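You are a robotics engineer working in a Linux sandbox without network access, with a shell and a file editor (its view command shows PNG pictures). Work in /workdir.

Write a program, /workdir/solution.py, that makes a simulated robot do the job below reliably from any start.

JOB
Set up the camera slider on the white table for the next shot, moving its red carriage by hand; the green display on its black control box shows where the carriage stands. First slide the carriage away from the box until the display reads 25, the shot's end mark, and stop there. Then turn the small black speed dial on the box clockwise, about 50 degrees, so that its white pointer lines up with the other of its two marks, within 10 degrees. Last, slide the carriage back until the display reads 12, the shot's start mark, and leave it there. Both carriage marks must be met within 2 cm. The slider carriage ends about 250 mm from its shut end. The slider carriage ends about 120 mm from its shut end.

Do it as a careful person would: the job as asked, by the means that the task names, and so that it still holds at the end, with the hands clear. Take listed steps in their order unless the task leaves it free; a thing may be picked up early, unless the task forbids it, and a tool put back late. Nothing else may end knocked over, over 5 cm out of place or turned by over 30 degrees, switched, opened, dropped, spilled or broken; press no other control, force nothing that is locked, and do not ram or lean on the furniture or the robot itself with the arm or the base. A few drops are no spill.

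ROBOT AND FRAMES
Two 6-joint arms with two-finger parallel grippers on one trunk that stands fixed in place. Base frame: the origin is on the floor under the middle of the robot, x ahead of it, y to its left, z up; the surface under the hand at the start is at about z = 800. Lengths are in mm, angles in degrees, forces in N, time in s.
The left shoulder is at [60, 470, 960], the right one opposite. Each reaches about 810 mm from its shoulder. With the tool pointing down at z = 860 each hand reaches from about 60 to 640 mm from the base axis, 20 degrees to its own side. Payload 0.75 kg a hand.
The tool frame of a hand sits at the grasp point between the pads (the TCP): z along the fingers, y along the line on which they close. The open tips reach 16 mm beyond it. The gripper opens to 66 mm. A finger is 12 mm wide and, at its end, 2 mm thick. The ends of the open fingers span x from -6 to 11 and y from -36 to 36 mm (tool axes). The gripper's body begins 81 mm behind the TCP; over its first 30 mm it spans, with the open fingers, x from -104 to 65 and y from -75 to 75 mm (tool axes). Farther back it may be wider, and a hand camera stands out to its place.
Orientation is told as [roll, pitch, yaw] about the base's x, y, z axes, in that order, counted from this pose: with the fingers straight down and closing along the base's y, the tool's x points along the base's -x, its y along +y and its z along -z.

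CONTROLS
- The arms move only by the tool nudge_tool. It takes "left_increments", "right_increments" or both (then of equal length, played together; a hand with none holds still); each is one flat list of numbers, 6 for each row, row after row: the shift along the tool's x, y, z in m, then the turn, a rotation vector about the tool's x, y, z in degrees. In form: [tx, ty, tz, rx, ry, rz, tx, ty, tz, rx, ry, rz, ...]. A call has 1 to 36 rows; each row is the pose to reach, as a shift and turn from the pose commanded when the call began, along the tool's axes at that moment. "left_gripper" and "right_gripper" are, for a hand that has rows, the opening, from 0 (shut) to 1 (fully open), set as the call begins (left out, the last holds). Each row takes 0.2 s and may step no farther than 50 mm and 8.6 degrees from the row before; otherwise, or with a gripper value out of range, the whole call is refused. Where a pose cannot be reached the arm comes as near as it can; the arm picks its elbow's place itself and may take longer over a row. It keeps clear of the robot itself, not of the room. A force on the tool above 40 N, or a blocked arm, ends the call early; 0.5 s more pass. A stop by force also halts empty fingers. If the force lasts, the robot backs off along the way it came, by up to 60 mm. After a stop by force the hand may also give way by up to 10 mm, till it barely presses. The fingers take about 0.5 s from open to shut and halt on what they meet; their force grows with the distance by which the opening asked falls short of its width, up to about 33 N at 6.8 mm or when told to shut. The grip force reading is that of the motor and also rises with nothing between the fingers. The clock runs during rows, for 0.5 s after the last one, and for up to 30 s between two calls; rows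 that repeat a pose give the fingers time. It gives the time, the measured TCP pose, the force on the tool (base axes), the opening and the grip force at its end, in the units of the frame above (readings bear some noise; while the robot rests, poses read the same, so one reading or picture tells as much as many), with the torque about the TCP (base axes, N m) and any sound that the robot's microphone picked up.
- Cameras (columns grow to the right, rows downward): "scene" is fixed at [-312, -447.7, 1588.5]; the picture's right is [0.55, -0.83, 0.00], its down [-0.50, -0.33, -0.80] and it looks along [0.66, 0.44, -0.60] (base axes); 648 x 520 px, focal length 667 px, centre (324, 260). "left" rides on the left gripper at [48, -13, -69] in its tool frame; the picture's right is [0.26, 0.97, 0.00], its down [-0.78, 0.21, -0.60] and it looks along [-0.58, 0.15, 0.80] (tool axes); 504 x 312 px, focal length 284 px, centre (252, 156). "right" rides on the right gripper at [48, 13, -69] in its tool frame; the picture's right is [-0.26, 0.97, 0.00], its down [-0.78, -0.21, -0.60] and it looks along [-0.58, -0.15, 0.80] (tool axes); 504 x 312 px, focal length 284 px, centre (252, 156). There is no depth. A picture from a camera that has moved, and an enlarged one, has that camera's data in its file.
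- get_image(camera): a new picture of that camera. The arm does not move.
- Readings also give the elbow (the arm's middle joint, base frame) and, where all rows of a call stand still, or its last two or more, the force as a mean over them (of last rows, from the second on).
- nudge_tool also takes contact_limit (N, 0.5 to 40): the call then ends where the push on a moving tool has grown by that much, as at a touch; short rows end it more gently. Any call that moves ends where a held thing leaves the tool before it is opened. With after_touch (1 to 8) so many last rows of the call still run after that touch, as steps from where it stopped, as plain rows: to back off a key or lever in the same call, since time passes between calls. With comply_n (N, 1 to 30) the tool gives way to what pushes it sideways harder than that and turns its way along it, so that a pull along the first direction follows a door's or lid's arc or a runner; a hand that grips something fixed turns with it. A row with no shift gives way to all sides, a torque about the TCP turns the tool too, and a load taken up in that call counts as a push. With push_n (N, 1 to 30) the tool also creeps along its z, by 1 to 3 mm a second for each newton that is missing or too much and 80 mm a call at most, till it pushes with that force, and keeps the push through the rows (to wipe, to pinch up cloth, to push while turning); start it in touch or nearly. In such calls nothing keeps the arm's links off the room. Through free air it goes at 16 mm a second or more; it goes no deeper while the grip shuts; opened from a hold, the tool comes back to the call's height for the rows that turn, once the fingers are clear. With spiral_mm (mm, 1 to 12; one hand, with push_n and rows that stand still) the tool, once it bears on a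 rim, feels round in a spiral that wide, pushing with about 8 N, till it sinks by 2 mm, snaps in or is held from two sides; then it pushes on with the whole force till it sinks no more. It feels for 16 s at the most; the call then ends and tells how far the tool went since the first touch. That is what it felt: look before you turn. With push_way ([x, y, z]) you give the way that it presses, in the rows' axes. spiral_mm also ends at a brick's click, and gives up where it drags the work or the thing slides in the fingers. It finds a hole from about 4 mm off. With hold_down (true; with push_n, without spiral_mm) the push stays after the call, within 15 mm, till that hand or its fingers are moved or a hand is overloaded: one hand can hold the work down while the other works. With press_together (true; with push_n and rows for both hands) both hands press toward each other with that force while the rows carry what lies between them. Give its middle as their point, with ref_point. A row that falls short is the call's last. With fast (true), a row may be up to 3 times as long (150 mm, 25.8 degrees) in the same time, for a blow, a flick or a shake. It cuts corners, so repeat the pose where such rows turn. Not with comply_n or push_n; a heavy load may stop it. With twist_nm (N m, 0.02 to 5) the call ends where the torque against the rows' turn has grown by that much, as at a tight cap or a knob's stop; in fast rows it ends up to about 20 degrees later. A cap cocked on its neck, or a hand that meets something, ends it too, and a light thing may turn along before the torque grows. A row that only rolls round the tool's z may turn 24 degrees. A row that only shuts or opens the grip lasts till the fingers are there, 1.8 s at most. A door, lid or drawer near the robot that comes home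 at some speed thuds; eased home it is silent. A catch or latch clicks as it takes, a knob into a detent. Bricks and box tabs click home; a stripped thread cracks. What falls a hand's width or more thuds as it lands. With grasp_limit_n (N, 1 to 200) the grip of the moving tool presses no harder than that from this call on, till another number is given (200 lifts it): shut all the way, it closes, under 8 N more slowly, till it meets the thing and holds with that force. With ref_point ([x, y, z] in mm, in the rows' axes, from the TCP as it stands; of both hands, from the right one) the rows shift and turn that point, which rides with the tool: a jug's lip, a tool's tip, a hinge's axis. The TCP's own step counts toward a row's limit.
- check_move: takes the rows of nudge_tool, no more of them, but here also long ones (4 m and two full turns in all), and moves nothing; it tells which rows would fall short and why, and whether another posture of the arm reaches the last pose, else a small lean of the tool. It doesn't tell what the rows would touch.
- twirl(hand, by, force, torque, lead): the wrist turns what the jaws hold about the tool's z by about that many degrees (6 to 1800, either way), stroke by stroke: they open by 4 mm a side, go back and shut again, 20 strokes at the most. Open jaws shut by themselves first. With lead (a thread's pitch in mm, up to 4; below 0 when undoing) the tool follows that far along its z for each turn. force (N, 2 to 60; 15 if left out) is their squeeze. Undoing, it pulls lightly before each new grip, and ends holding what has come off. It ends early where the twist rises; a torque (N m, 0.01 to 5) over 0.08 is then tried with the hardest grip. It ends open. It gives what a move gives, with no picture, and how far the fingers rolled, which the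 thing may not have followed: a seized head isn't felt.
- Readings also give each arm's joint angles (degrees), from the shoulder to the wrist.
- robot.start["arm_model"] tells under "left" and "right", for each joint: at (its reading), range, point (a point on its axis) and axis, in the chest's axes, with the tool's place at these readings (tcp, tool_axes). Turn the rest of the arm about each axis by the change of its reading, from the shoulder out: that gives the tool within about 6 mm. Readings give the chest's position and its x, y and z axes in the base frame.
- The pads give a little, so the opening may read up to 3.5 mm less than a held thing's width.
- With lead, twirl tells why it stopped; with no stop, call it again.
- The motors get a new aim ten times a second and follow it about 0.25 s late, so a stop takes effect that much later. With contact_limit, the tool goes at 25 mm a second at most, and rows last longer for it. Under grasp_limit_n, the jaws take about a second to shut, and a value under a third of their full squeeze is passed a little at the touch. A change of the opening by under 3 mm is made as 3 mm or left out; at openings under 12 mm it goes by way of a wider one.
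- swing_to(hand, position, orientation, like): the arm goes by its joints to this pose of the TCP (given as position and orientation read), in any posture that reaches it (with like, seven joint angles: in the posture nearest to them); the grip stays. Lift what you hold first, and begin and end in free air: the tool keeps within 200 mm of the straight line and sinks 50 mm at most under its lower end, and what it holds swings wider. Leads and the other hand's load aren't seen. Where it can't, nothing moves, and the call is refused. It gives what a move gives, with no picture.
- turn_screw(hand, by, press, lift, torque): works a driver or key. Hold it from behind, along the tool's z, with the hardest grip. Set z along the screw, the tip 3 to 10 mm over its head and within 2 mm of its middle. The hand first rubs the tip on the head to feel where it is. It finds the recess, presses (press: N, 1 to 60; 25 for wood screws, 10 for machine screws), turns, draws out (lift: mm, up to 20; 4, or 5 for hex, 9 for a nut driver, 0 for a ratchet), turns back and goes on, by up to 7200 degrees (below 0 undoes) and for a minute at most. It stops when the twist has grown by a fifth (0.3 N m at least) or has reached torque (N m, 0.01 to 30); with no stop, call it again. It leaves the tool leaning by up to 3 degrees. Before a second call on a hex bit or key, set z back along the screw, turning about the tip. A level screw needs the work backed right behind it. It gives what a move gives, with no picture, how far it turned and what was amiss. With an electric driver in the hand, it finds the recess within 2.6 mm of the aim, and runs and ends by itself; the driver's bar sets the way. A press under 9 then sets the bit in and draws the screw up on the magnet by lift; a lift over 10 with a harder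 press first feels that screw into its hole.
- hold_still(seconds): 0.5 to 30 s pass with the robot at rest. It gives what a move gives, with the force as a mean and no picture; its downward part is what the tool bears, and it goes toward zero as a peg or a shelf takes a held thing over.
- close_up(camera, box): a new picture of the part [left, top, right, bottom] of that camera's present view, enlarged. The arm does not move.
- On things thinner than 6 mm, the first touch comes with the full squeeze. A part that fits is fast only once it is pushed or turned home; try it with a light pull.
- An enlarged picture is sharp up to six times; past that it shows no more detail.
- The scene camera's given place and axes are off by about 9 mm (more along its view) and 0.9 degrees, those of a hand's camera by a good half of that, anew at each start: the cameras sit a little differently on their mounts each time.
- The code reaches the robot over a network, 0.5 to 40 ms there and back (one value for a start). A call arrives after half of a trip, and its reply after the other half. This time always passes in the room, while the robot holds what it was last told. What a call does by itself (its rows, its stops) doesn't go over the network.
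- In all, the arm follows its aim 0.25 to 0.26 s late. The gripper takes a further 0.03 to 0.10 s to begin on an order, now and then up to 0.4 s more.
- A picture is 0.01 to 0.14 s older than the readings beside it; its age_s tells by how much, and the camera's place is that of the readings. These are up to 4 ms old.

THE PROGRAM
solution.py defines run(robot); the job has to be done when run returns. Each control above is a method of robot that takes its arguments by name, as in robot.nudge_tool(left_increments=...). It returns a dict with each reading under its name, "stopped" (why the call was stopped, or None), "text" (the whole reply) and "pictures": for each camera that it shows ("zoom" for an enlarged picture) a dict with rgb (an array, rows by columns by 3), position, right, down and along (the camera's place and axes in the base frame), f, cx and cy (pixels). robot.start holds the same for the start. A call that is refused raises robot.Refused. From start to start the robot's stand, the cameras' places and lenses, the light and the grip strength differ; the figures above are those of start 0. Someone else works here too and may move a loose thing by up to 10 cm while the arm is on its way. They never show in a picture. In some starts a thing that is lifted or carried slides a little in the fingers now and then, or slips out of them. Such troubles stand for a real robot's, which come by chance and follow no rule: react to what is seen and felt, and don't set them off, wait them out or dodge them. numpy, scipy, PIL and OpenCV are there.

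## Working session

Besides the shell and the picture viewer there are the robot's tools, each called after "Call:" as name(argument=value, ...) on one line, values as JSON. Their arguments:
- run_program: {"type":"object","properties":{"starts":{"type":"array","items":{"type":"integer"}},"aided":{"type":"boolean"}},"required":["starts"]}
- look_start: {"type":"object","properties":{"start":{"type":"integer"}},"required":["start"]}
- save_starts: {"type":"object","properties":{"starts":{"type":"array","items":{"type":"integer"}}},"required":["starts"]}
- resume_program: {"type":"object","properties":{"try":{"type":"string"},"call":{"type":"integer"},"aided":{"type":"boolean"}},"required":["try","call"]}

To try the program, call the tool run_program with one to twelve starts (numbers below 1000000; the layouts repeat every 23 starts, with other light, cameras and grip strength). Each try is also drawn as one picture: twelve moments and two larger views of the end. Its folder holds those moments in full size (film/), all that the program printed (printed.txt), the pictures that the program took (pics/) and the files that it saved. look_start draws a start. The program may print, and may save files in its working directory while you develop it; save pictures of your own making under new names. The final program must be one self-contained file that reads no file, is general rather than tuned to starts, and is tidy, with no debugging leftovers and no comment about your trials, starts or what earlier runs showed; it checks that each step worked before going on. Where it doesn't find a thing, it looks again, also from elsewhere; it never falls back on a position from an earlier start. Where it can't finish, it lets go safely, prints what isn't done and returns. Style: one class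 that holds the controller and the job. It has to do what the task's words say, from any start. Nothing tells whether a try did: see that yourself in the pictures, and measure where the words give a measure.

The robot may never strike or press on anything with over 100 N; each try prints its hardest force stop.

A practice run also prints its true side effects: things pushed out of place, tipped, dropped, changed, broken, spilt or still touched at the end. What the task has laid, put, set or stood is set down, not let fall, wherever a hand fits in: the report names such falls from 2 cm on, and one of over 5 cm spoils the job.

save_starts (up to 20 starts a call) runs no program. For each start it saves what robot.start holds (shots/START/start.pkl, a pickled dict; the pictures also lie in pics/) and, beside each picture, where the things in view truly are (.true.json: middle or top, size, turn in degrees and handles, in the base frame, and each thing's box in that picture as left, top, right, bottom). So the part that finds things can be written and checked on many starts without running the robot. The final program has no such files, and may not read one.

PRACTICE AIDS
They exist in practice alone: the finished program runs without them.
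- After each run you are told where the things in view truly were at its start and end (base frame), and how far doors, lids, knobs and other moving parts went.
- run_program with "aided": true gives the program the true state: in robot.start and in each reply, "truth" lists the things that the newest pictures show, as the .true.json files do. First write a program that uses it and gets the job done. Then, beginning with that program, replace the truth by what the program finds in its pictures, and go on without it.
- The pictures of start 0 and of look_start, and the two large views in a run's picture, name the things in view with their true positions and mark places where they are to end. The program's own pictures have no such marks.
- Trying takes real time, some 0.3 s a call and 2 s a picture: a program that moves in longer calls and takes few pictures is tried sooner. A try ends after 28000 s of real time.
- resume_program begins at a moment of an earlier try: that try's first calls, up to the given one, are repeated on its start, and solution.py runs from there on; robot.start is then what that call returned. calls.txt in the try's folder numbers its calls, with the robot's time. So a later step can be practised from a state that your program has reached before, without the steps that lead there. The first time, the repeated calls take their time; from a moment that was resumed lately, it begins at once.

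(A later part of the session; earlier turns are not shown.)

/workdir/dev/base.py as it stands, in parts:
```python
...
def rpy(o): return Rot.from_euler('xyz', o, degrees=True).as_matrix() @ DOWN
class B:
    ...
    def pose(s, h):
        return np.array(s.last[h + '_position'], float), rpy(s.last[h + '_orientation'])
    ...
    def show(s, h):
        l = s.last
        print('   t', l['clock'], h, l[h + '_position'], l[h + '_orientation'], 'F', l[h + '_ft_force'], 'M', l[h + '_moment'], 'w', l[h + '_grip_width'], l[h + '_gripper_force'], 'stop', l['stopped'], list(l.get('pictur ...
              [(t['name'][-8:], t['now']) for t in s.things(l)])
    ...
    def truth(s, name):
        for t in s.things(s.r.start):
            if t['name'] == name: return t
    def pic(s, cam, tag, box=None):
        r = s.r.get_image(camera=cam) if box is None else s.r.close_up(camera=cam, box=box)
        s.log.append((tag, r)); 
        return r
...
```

View /workdir/a.png

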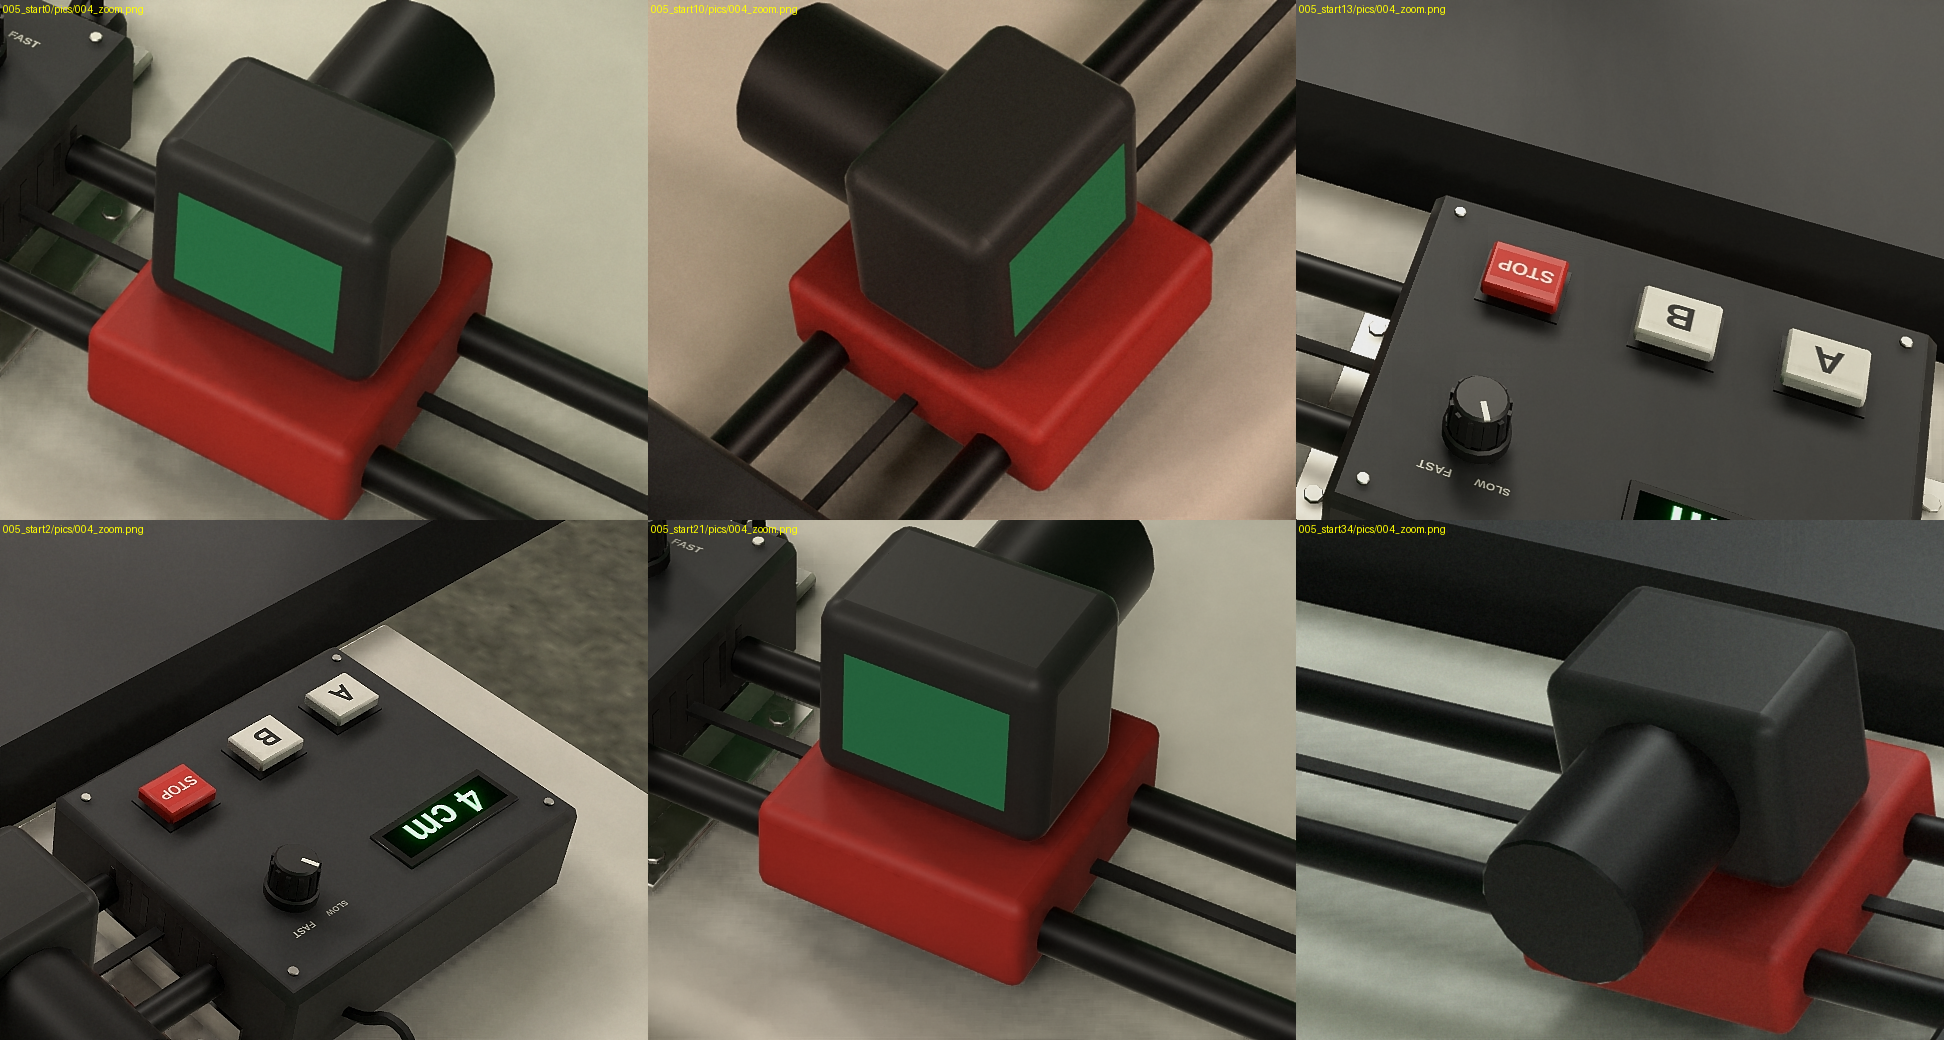

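View /workdir/b.png

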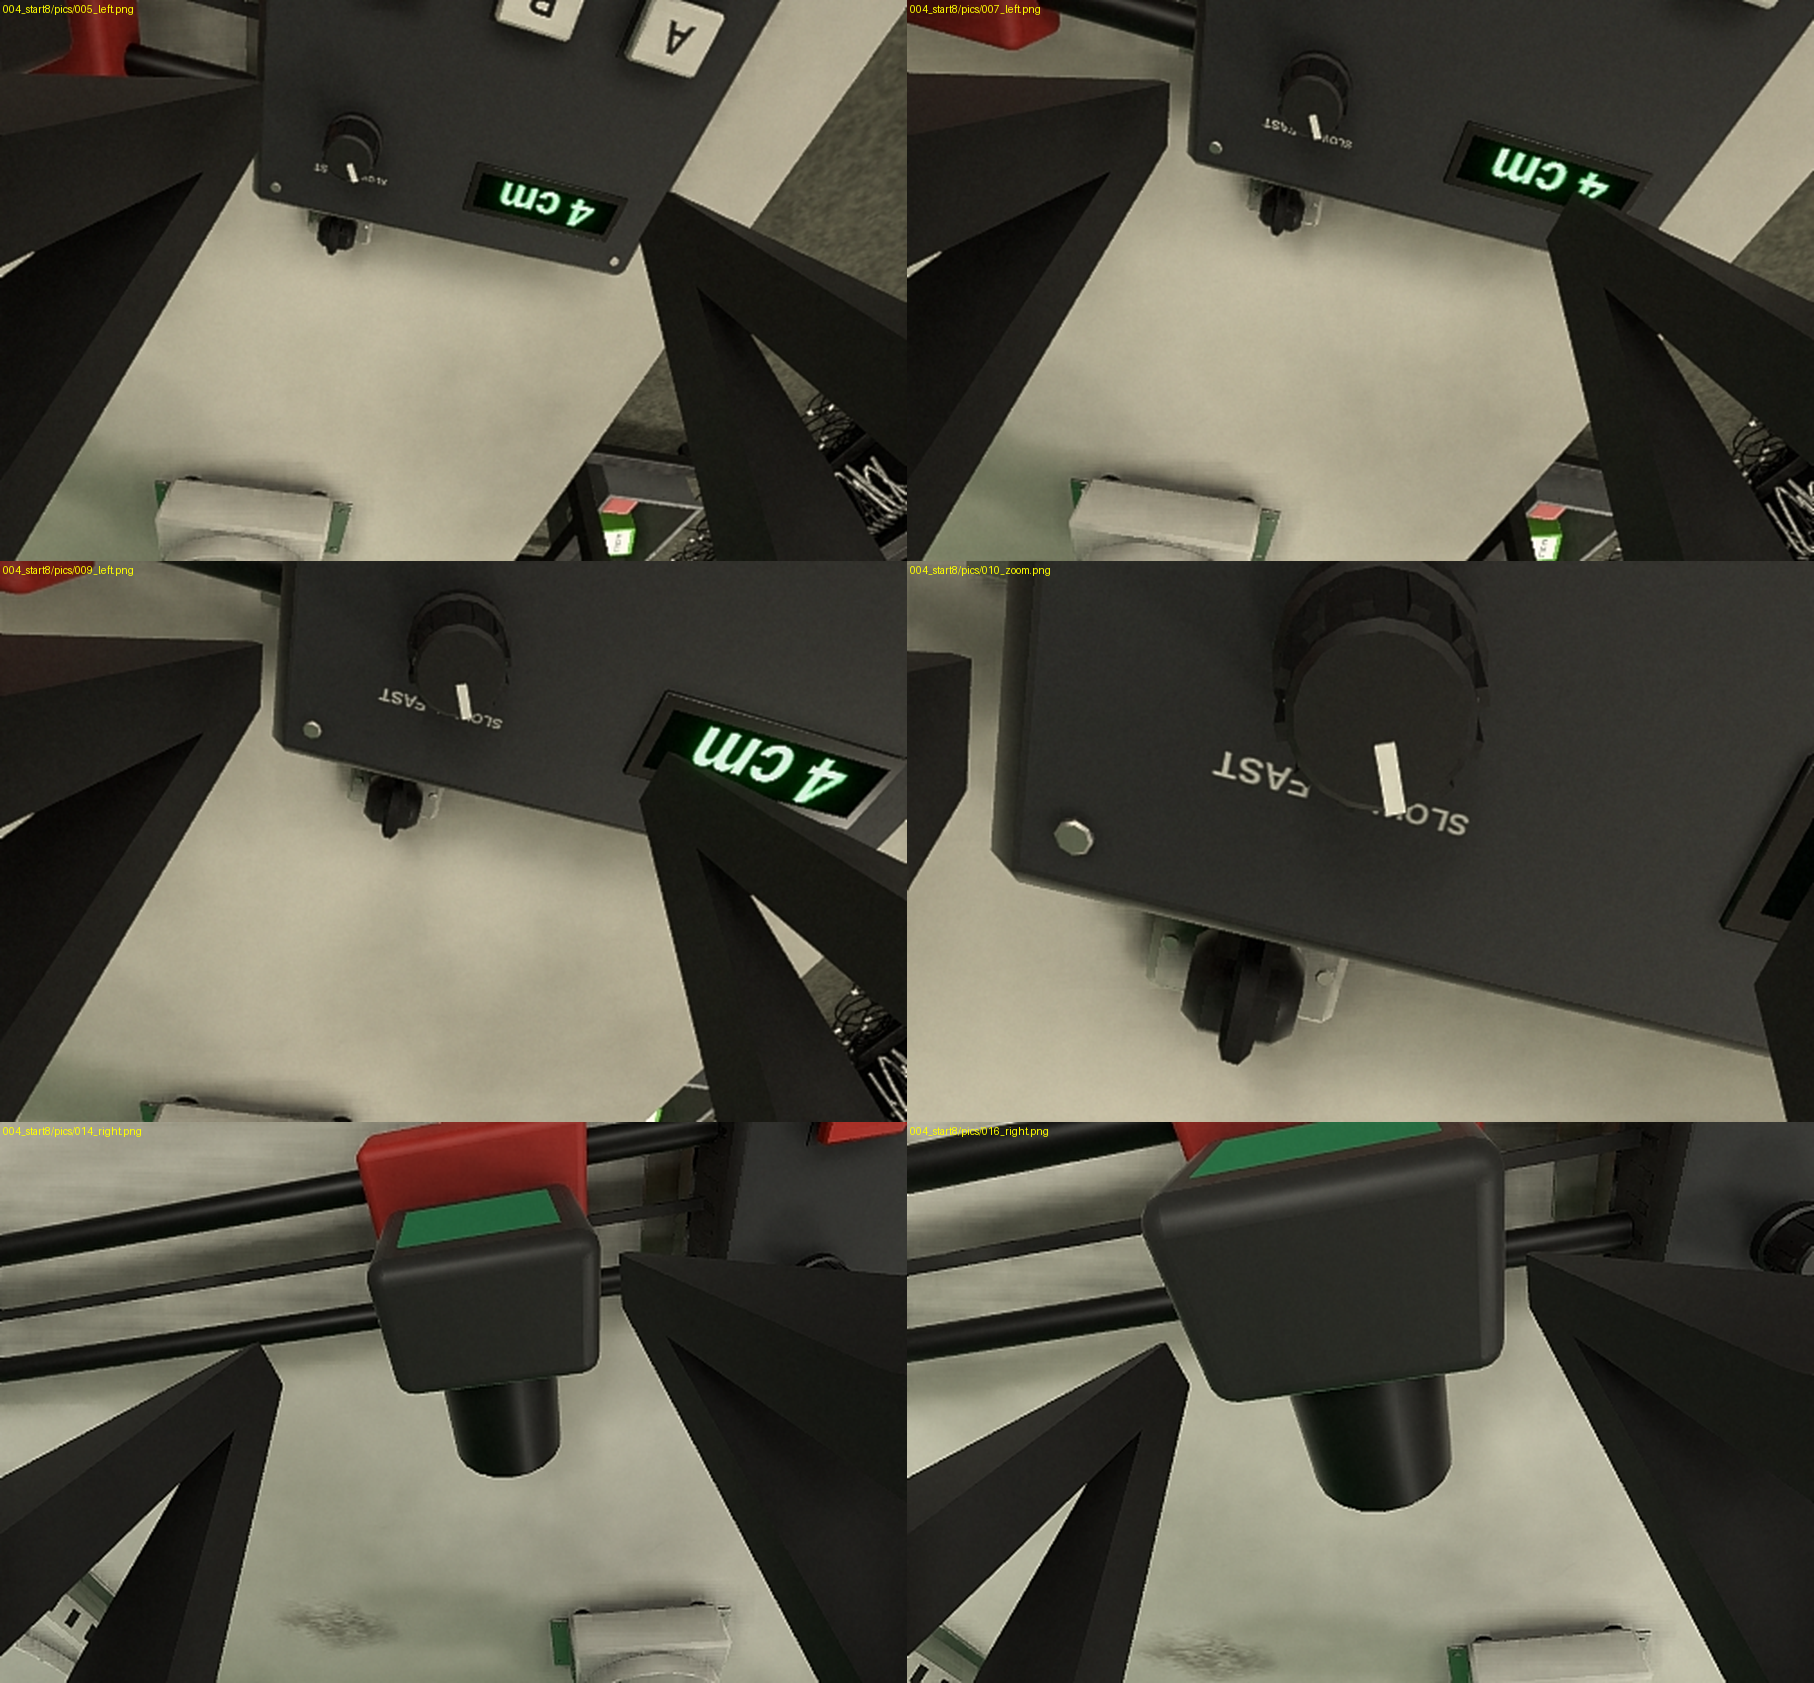

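View /workdir/c.png

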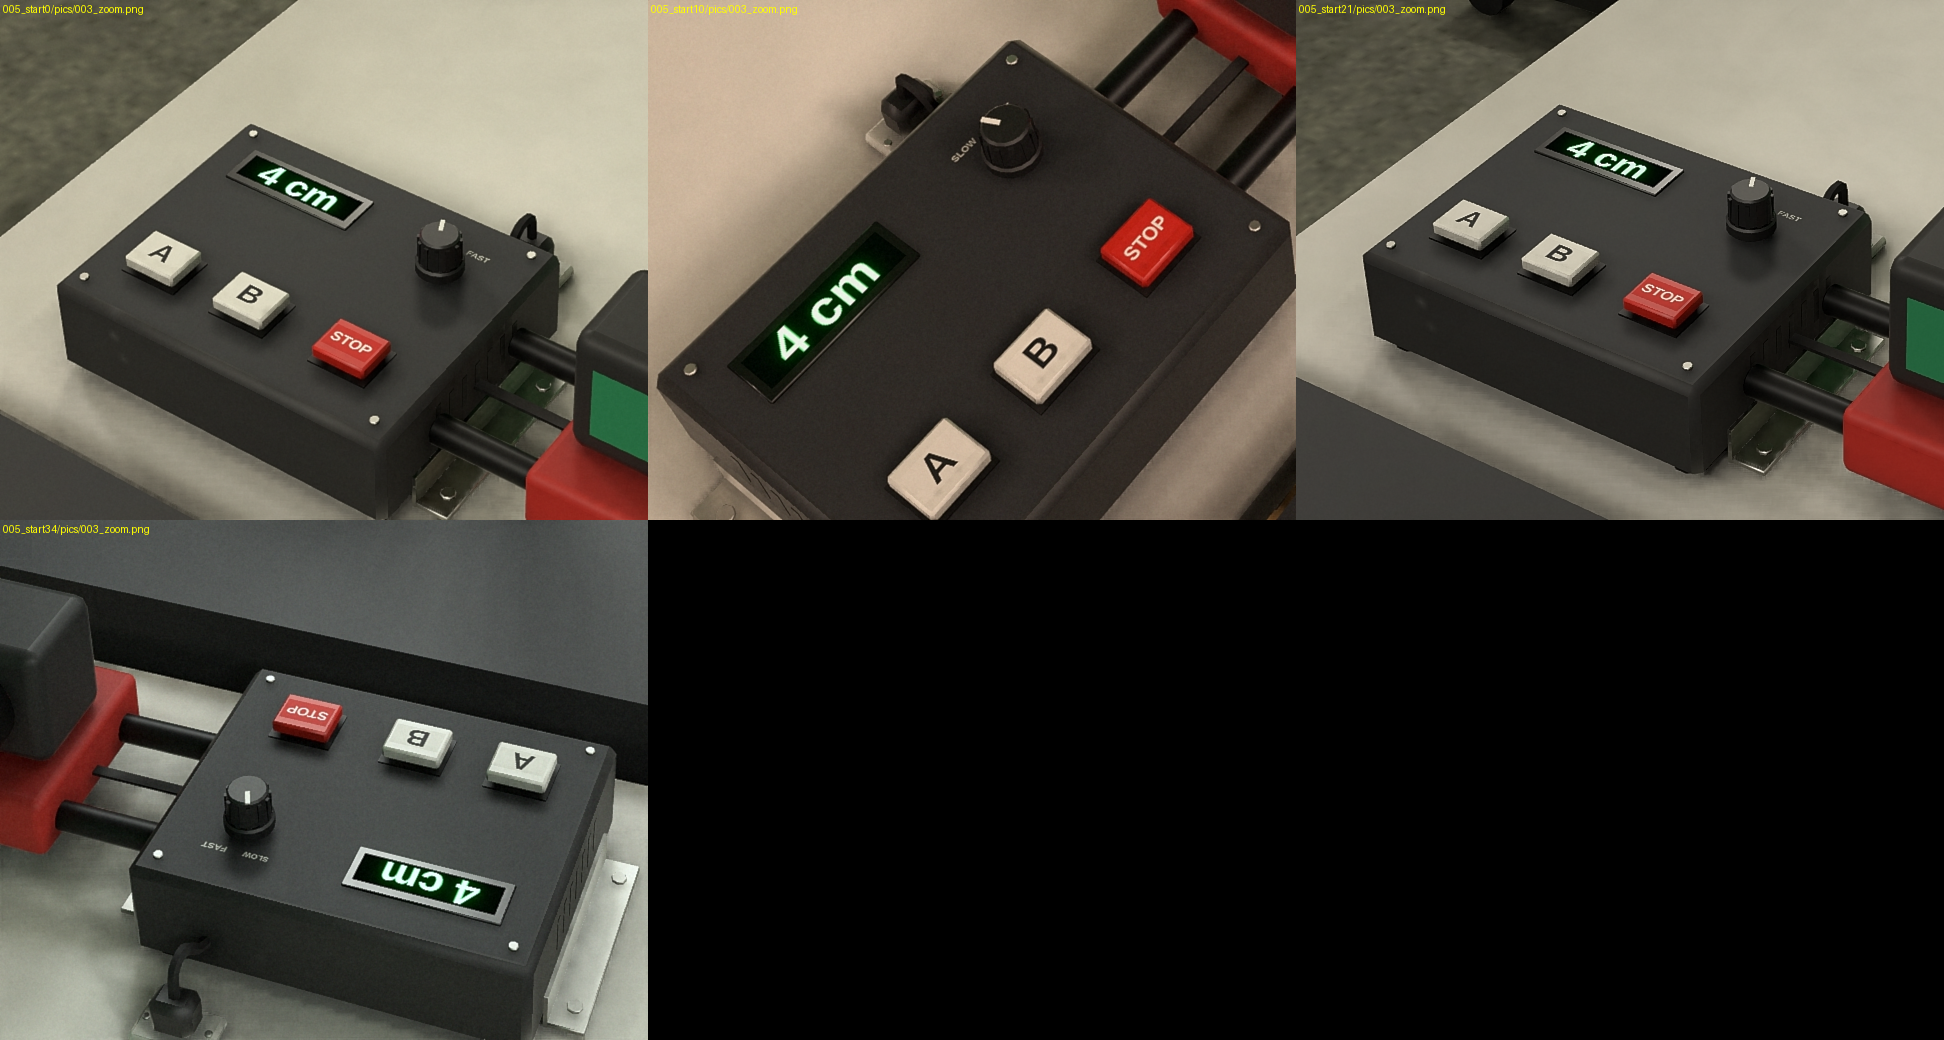

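```bash
cd /workdir; cat runs/005_start2/calls.txt; ls runs/005_start2/pics; cat > dev/tagm.py <<'EOF'
import sys,pickle,numpy as np
from PIL import Image, ImageDraw
out,cols,scale,tags=sys.argv[1],int(sys.argv[2]),float(sys.argv[3]),sys.argv[4].split(',')
ims=[]
for d in sys.argv[5:]:
    for k,(t,r) in enumerate(pickle.load(open(d+'/log.pkl','rb'))):
        if t in tags or tags==['all']:
            for c,p in r['pictures'].items():
                i=Image.fromarray(p['rgb']); i=i.resize((int(i.width*scale),int(i.height*scale)),Image.LANCZOS)
                ImageDraw.Draw(i).text((3,3),f'{d[-12:]} {k} {t}',fill=(255,255,0)); ims.append(i)
W=max(i.width for i in ims); H=max(i.height for i in ims)
m=Image.new('RGB',(W*cols,H*((len(ims)+cols-1)//cols)))
for k,i in enumerate(ims): m.paste(i,(W*(k%cols),H*(k//cols)))
m.save(out)
EOF
python3 dev/tagm.py a.png 3 1 hand runs/005_start*; python3 dev/tagm.py b.png 3 1.2 shut runs/005_start*
```

```text
1 3.1 s nudge_tool
2 5.1 s nudge_tool
3 5.1 s close_up
4 5.1 s close_up
5 5.1 s close_up
6 7.3 s nudge_tool
7 8.4 s hold_still
8 8.4 s close_up
9 8.4 s get_image
000_left.json
000_left.png
000_right.json
000_right.png
000_scene.json
000_scene.png
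004_zoom.json
004_zoom.png
005_zoom.json
005_zoom.png
006_zoom.json
006_zoom.png
009_zoom.json
009_zoom.png
010_right.json
010_right.png
```

View /workdir/a.png

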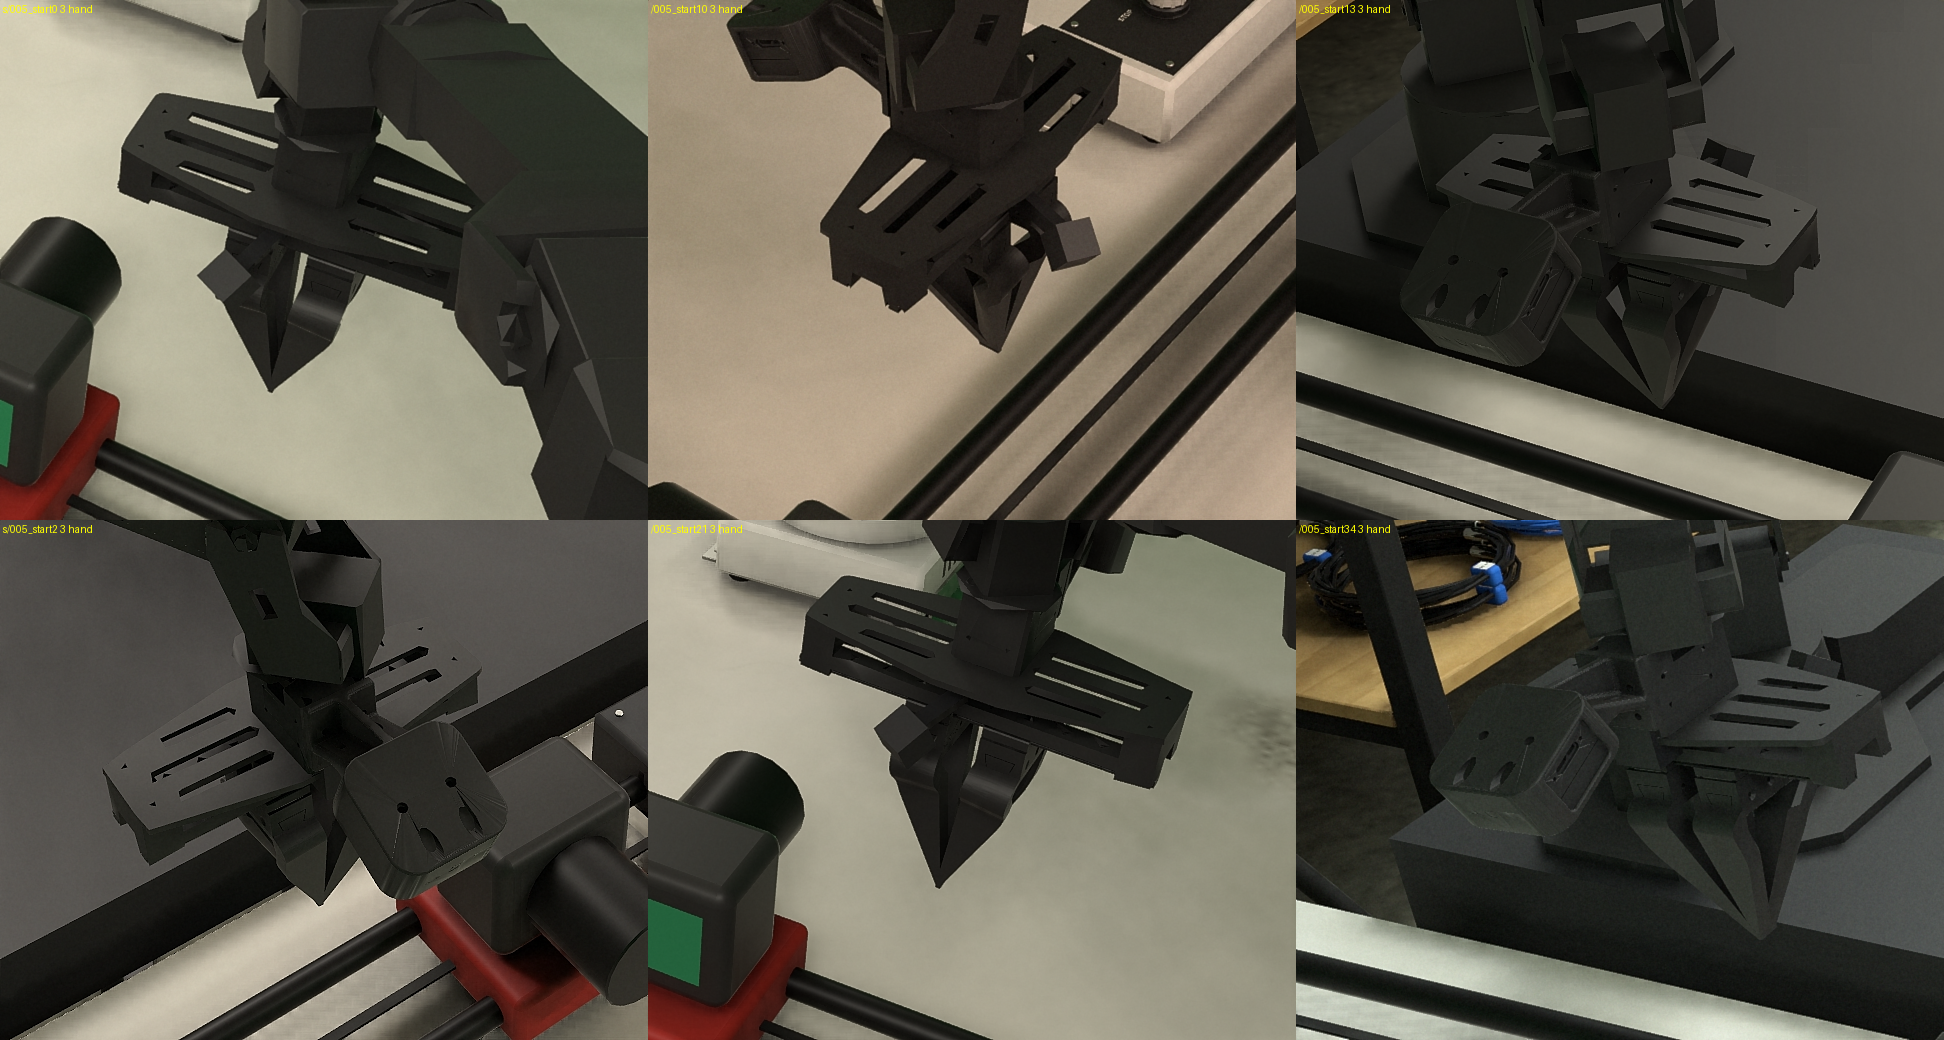

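View /workdir/b.png

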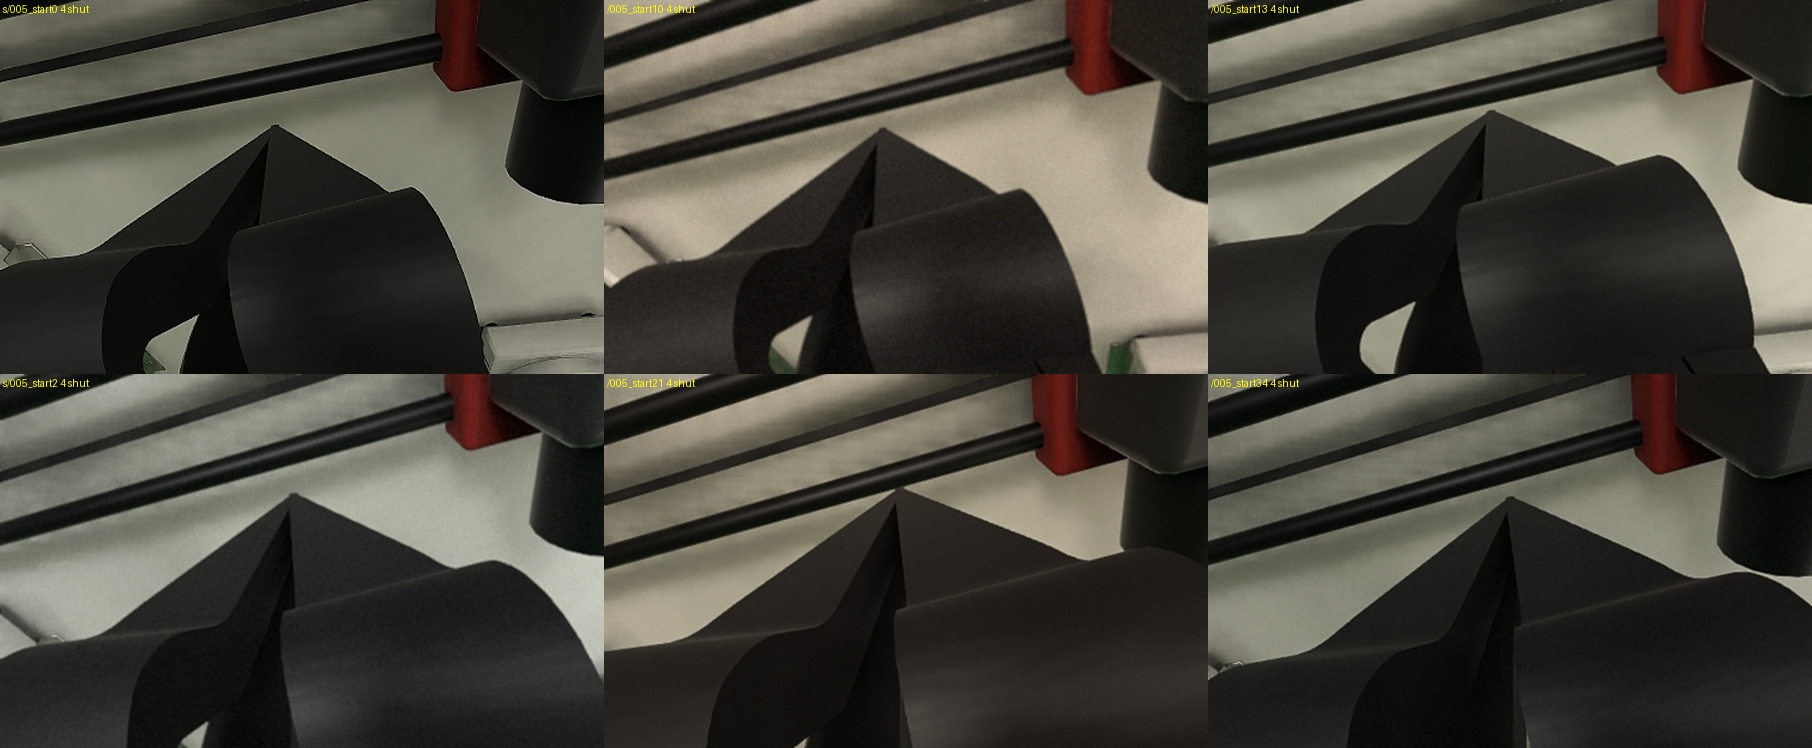

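```bash
cd /workdir; cat > dev/ba.py <<'EOF'
import pickle, numpy as np, cv2, json
from scipy.optimize import least_squares
from scipy.spatial.transform import Rotation as Rot
def load(d): return {t:list(r['pictures'].values())[0] for t,r in pickle.load(open(d+'/log.pkl','rb'))}
L={s:load(f'runs/005_start{s}') for s in (0,2,10,13,21,34)}
l8=pickle.load(open('runs/004_start8/log.pkl','rb'))
L[8]={'dial':l8[0][1]['pictures']['zoom'],'car':l8[1][1]['pictures']['zoom'],'box':l8[2][1]['pictures']['zoom']}
org={s:np.array([t for t in json.load(open(f'shots/{s}/pics/000_scene.true.json'))['things'] if t['name']=='camera slider speed dial'][0]['pivot']) for s in L}
obs={(0,'box'):dict(spp=(253,133),smp=(84,276),smm=(374,419),spm=(531,254),A=(163,253),B=(251,295),S=(351,344),P=(442,225)),
(10,'box'):dict(spp=(42,370),spm=(363,60),smm=(606,226),A=(292,467),B=(395,352),S=(497,238),P=(342,121)),
(21,'box'):dict(spp=(265,112),smp=(94,244),smm=(391,365),spm=(546,212),A=(175,219),B=(264,254),S=(366,294),P=(456,182)),
(34,'box'):dict(smm=(270,158),smp=(590,230),spp=(513,425),spm=(158,334),S=(306,193),B=(417,219),A=(522,242),P=(247,277)),
(2,'box'):dict(smm=(86,277),smp=(336,137),spp=(549,281),spm=(293,451),S=(178,269),B=(265,217),A=(341,174),P=(311,342)),
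(13,'box'):dict(smm=(164,211),smp=(610,342),spm=(67,478),S=(230,273),B=(384,319),A=(532,361),P=(189,411)),
(8,'box'):dict(smm=(136,151),smp=(471,149),spp=(532,397),spm=(162,400),S=(208,190),B=(326,189),A=(432,188),P=(237,325)),
(0,'car'):dict(g1=(179,192),g2=(342,267),g3=(332,353),g4=(174,277)),
(10,'car'):dict(g2=(476,143),g1=(362,264),g4=(366,337),g3=(478,222)),
(21,'car'):dict(g1=(196,134),g2=(361,195),g3=(356,291),g4=(194,228))}
for (s,t),o in obs.items():
    g=L[s][t]['rgb'].astype(float).mean(2)
    for k,(u,v) in o.items():
        if k[0]=='s' or k=='P':
            r=9 if k[0]=='s' else 13
            w=g[v-r:v+r+1,max(u-r,0):u+r+1]; m=(w>(np.median(w)+w.max())/2).astype(np.uint8)
            n,lab,st,ce=cv2.connectedComponentsWithStats(m); i=1+np.argmin(np.linalg.norm(ce[1:]-r,axis=1))
            o[k]=(ce[i][0]+u-r+.5,ce[i][1]+v-r+.5)
init=dict(spp=(35,140,0),smp=(-95,140,0),smm=(-95,-30,0),spm=(35,-30,0),A=(-75,115,12),B=(-75,60,12),S=(-75,0,12),P=(6,3,22),g1=(-60,-130,45),g2=(-60,-180,45),g3=(-60,-180,10),g4=(-60,-130,10))
names=list(init); S=list(L)
def cam(s,t,c):
    p=L[s][t]; R=Rot.from_rotvec(c[3:],degrees=True).as_matrix()@np.array([p['right'],p['down'],p['along']]).T
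    return p['position']+c[:3]-org[s],R,p
def proj(s,t,c,X):
    o,R,p=cam(s,t,c); v=(np.asarray(X,float)-o)@R
    return np.stack([p['cx']+p['f']*v[...,0]/v[...,2],p['cy']+p['f']*v[...,1]/v[...,2]],-1)
def res(x):
    P=dict(zip(names,x[:3*len(names)].reshape(-1,3))); C=dict(zip(S,x[3*len(names):].reshape(-1,6))); r=[]
    for (s,t),o in obs.items():
        for k,uv in o.items(): r+=list((proj(s,t,C[s],P[k])-uv)*(0.4 if k in 'ABS' else 1 if k[0]=='g' else 2))
    for c in C.values(): r+=list(c[:3]/8)+list(c[3:]/.6)
    for k in 'ABS': r+=list((P[k][:2]-init[k][:2])*5)
    for k in ('spp','smp','smm','spm'): r.append((P[k][2]-1)*5)
    return np.array(r)
x=least_squares(res,np.r_[np.array([init[k] for k in names],float).ravel(),np.zeros(6*len(S))]).x
C=dict(zip(S,x[3*len(names):].reshape(-1,6)))
if __name__=='__main__':
    for k,p in zip(names,x[:3*len(names)].reshape(-1,3)): print(k,p.round(2))
    for s in S: print(s,C[s].round(2))
    print(np.abs(res(x)).max(), res(x).std())
EOF
python3 dev/ba.py
```

```text
spp [ 33.28 142.91   0.95]
smp [-102.87  143.75    0.96]
smm [-103.63  -32.69    0.99]
spm [ 32.57 -33.65   1.12]
A [-75.03 115.01   9.27]
B [-74.99  60.01   9.25]
S [-74.99   0.     9.23]
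P [ 5.44  1.93 23.88]
g1 [ -66.43 -125.59   52.91]
g2 [ -66.49 -185.73   52.88]
g3 [ -66.51 -185.45   12.23]
g4 [ -66.05 -125.43   12.79]
0 [-0.68 -5.76  4.66  0.01 -0.04 -0.28]
2 [-2.98  5.36 -5.47  0.41  0.4  -0.23]
10 [  6.2   -1.41 -21.77   0.09  -0.39  -0.27]
13 [-5.77 -9.47  5.46  0.    0.11  0.21]
21 [-5.02 -1.48 -3.51 -0.39  0.45 -0.12]
34 [ 9.29 -8.37  7.61 -0.42  0.42  1.1 ]
8 [ 1.051e+01 -8.940e+00  1.000e-02  1.000e+00  6.400e-01  5.300e-01]
2.7503478321899593 0.5995380608708193
```

```bash
cd /workdir; cat > dev/wire.py <<'EOF'
import sys; sys.path.insert(0,'dev')
from ba import *
import itertools
def boxe(lo,hi):
    c=np.array(list(itertools.product(*zip(lo,hi))),float)
    return [(c[i],c[j]) for i in range(8) for j in range(i) if (c[i]!=c[j]).sum()==1]
E=[(e,(0,255,255)) for e in boxe((-90,-200,-35),(20,-110,-1))]+[(e,(255,255,0)) for e in boxe((-65,-195,0),(-5,-115,65))]+[(e,(255,0,255)) for e in boxe((-110,-40,-55),(40,150,0))]
for x,z in ((-70,-25),(0,-25),(-35,-25)): E.append(((np.array([x,-40,z]),np.array([x,-400,z])),(0,255,0)))
ims=[]
for s in (0,10,21,34,2,8):
    im=cv2.resize(L[s]['car']['rgb'],None,fx=1,fy=1).copy()
    for (a,b),col in E:
        p=proj(s,'car',C[s],np.array([a,b]))
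        cv2.line(im,tuple(((p[0]-.5)*16).astype(int)),tuple(((p[1]-.5)*16).astype(int)),col,1,cv2.LINE_AA,4)
    ims.append(im)
cv2.imwrite('a.png',np.vstack([np.hstack(ims[:3]),np.hstack(ims[3:])])[...,::-1])
EOF
python3 dev/wire.py
```

```text
(no output)
```

View /workdir/a.png

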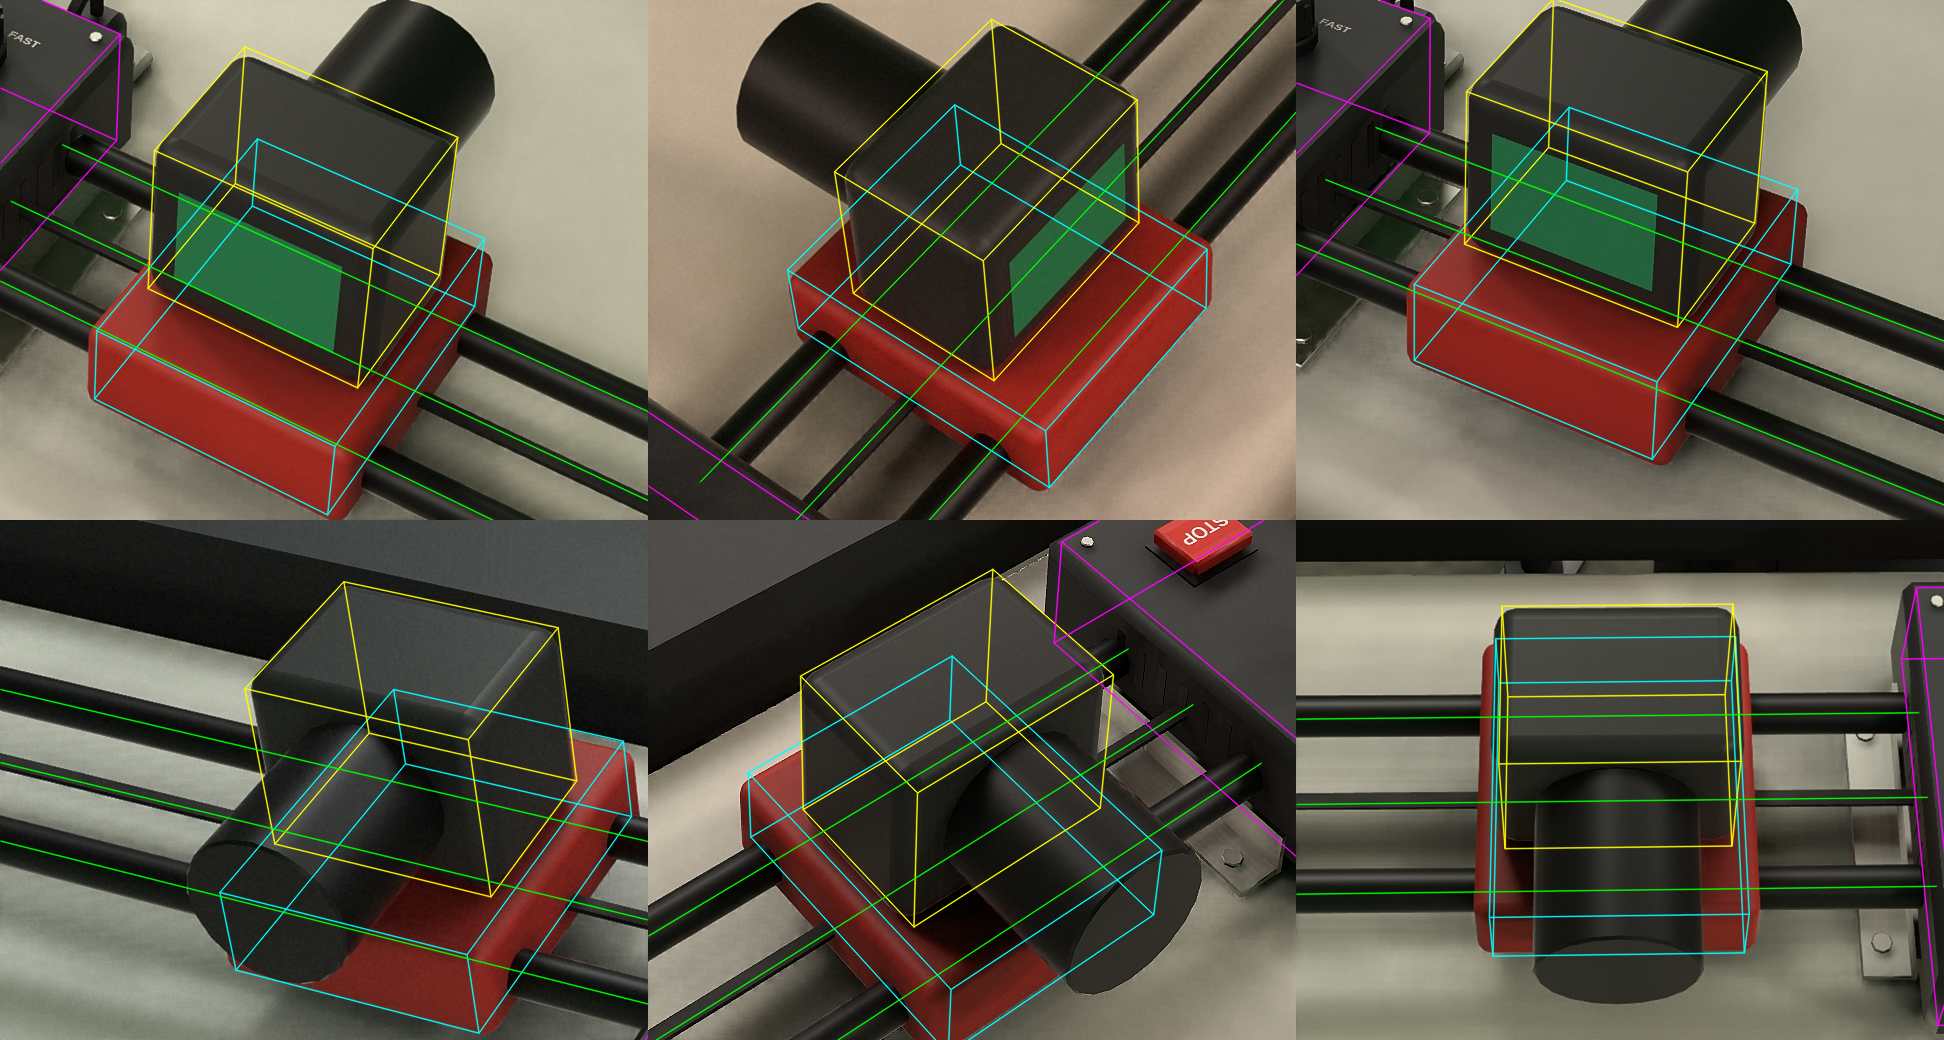

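```bash
cd /workdir; cat > dev/fit2.py <<'EOF'
import sys; sys.path.insert(0,'dev')
from ba import *
from scipy.ndimage import map_coordinates, gaussian_filter1d
import itertools
def edge(img,p,n,sign,R=10):
    t=np.arange(-R,R+.01,.25); q=p+t[:,None]*n-.5
    if (q<1).any() or (q[:,0]>img.shape[1]-2).any() or (q[:,1]>img.shape[0]-2).any(): return None
    v=map_coordinates(img,[q[:,1],q[:,0]],order=1); g=gaussian_filter1d(v,3,order=1)*sign*4
    i=np.argmax(g)
    return (p+t[i]*n) if g[i]>8 else None
def rays(s,t,uv):
    o,R,p=cam(s,t,C[s]); d=np.c_[(uv[:,0]-p['cx'])/p['f'],(uv[:,1]-p['cy'])/p['f'],np.ones(len(uv))]@R.T
    return o,d
for name,x0,z0,r0 in (('rear',-70,-26,8),('front',0,-26,8),('belt',-35,-25,3)):
    D=[]
    for s in L:
        g=L[s]['car']['rgb'].astype(float)[...,1]
        o=cam(s,'car',C[s])[0]
        v=np.array([x0-o[0],0,z0-o[2]]); v/=np.linalg.norm(v); nn=np.array([v[2],0,-v[0]])
        for sg in (1,-1):
            for y in np.arange(-300,-235,4):
                X=np.array([x0,y,z0]); a=proj(s,'car',C[s],X+sg*r0*nn); b=proj(s,'car',C[s],X+sg*r0*nn+[0,1,0]); c=proj(s,'car',C[s],X)
                tt=(b-a)/np.linalg.norm(b-a); n=np.array([tt[1],-tt[0]]); n*=np.sign(n@(a-c))
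                e=edge(g,a,n,1)
                if e is not None:
                    o,d=rays(s,'car',e[None]); d=d[0][[0,2]]; d/=np.linalg.norm(d); D.append((o[0],o[2],d[0],d[1],sg,s))
    D=np.array(D)
    def rr(x):
        dist=(D[:,0]-x[0])*D[:,3]-(D[:,1]-x[1])*D[:,2]
        return dist*D[:,4]-(x[2] if name!='belt' else x[2]*abs(D[:,3])+x[3]*abs(D[:,2]))
    f=least_squares(rr,[x0,z0,r0,1],loss='soft_l1',f_scale=.3); print(name,f.x.round(2),len(D),np.median(abs(rr(f.x))))
# plate: support function of rounded box against red silhouette
D=[]
for s in L:
    im=L[s]['car']['rgb'].astype(float); red=((im[...,0]>1.8*im[...,1])&(im[...,0]>50)).astype(np.uint8)
    n,lab,st,ce=cv2.connectedComponentsWithStats(red)
    c=proj(s,'car',C[s],np.array([-35,-155,-17])); keep=[i for i in range(1,n) if st[i,4]>300 and np.linalg.norm(ce[i]-c)<230]
    m=np.isin(lab,keep).astype(np.uint8); pts=np.vstack(cv2.findContours(m,cv2.RETR_EXTERNAL,cv2.CHAIN_APPROX_NONE)[0])[:,0]
    h=cv2.convexHull(pts); h=cv2.approxPolyDP(h,1.2,True)[:,0].astype(float)+.5
    for a,b in zip(h,np.roll(h,-1,0)):
        mid=((a+b)/2).astype(int)
        if np.linalg.norm(a-b)<8 or np.min(np.linalg.norm(pts-mid,axis=1))>2 or max(a[1],b[1])>518: continue
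        o,d=rays(s,'car',np.array([a,b])); nn=np.cross(d[0],d[1]); nn/=np.linalg.norm(nn)
        if nn@(np.array([-35,-155,-17])-o)>0: nn=-nn
        D.append(np.r_[nn,nn@o])
D=np.array(D)
def rr(x): return D[:,:3]@x[:3]+abs(D[:,:3])@(x[3:6]-x[6])+x[6]-D[:,3]
f=least_squares(rr,[-35,-155,-17,55,50,17,5],loss='cauchy',f_scale=.5); print('plate',f.x.round(2),len(D),np.median(abs(rr(f.x))))
EOF
python3 dev/fit2.py
```

```text
rear [-71.21 -25.58   7.81   1.  ] 144 0.1697907905670064
front [ -1.12 -25.63   7.81   1.  ] 122 0.1555478615602679
belt [-36.19 -25.56   2.89   1.06] 182 0.18360991511328284
plate [ -35.8  -155.5   -20.69   54.58   49.89   17.52    4.7 ] 52 0.2393737848404598
```

```bash
cd /workdir; cat >> dev/base.py <<'EOF'
class C(B):
    """tracks the commanded pose"""
    def __init__(s, robot):
        B.__init__(s, robot)
        s.cmd = {h: s.pose(h) for h in ('left', 'right')}
        s.moves = []
    def to(s, h, p, o, step=30, astep=6, grip=None, quiet=True, **kw):
        p0, R0 = s.cmd[h]; R1 = rpy(o) if np.shape(o) == (3,) else o
        t = R0.T @ (np.array(p, float) - p0); w = Rot.from_matrix(R0.T @ R1).as_rotvec(degrees=True)
        n = int(max(1, np.ceil(np.linalg.norm(t) / step), np.ceil(np.linalg.norm(w) / astep)))
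        out = []
        for i in range(1, n + 1): out += list(t * i / n / 1000) + list(w * i / n)
        a = {h + '_increments': [float(x) for x in out]}
        if grip is not None: a[h + '_gripper'] = grip
        s.last = s.r.nudge_tool(**a, **kw)
        s.cmd[h] = (np.array(p, float), R1)
        s.moves.append((h, s.cmd[h], s.last))
        if not quiet or s.last['stopped']: print('to', np.round(p, 1)); s.show(h)
        return s.last
    def dump(s):
        B.dump(s); pickle.dump((s.r.start, s.moves), open('moves.pkl', 'wb'))
EOF
cat dev/base.py > solution.py; cat >> solution.py <<'EOF'
def run(robot):
    b = C(robot)
    d = np.array(b.truth('camera slider speed dial')['pivot'])
    b.to('right', [330, -400, 1120], [0, 0, 0])
    b.to('left', d + [50, 30, 190], [0, 0, 0]); b.pic('left', 'cal')
    P = [([-100, 30, 200], [0, 0, 0]), ([-100, 30, 150], [0, 0, 0]), ([-100, 30, 200], [0, 0, 0]), ([-100, 80, 200], [0, 0, -15]), ([-100, 30, 200], [0, 0, 0]),
         ([-100, -20, 200], [0, 0, 10]), ([-100, 30, 200], [0, 0, 0]), ([-60, 30, 200], [0, 15, 0]), ([-60, 30, 150], [0, 20, 0]), ([-70, 120, 160], [0, 0, -50]), ([-30, 200, 160], [0, 0, -100]),
         ([-40, 30, 130], [0, 0, 20]), ([0, 0, 130], [0, 0, 90]), ([0, 0, 80], [0, 0, 90]), ([0, 0, 55], [0, 0, 90]), ([0, 0, 55], [0, 0, 25]), ([0, 0, 80], [0, 0, 25]), ([0, 0, 80], [0, 0, -25])]
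    for p, o in P:
        b.to('left', d + p, o); b.pic('left', 'L')
    for dz in (2, 4, 6, 8, 10, 12, 14, 16, 14, 12, 10, 8, 6, 4, 2, 0, -2, -4):
        b.to('left', d + [0, 0, 80 + dz], [0, 0, -25])
    b.to('left', d + [0, 300, 220], [0, 0, 0])
    b.to('right', d + [50, -250, 200], [0, 0, 0]); b.pic('right', 'cal')
    P = [([-120, -100, 200], [0, 0, 15]), ([-120, -100, 150], [0, 0, 15]), ([-100, -80, 150], [0, 0, 60]), ([-35, -80, 150], [0, 0, 95]), ([-100, -80, 120], [0, -12, 0]), ([-70, -80, 110], [0, 0, 0]), ([-40, -80, 100], [0, -12, 0])]
    for p, o in P:
        b.to('right', d + p, o); b.pic('right', 'R')
    b.dump()
EOF
```

```text
(no output)
```

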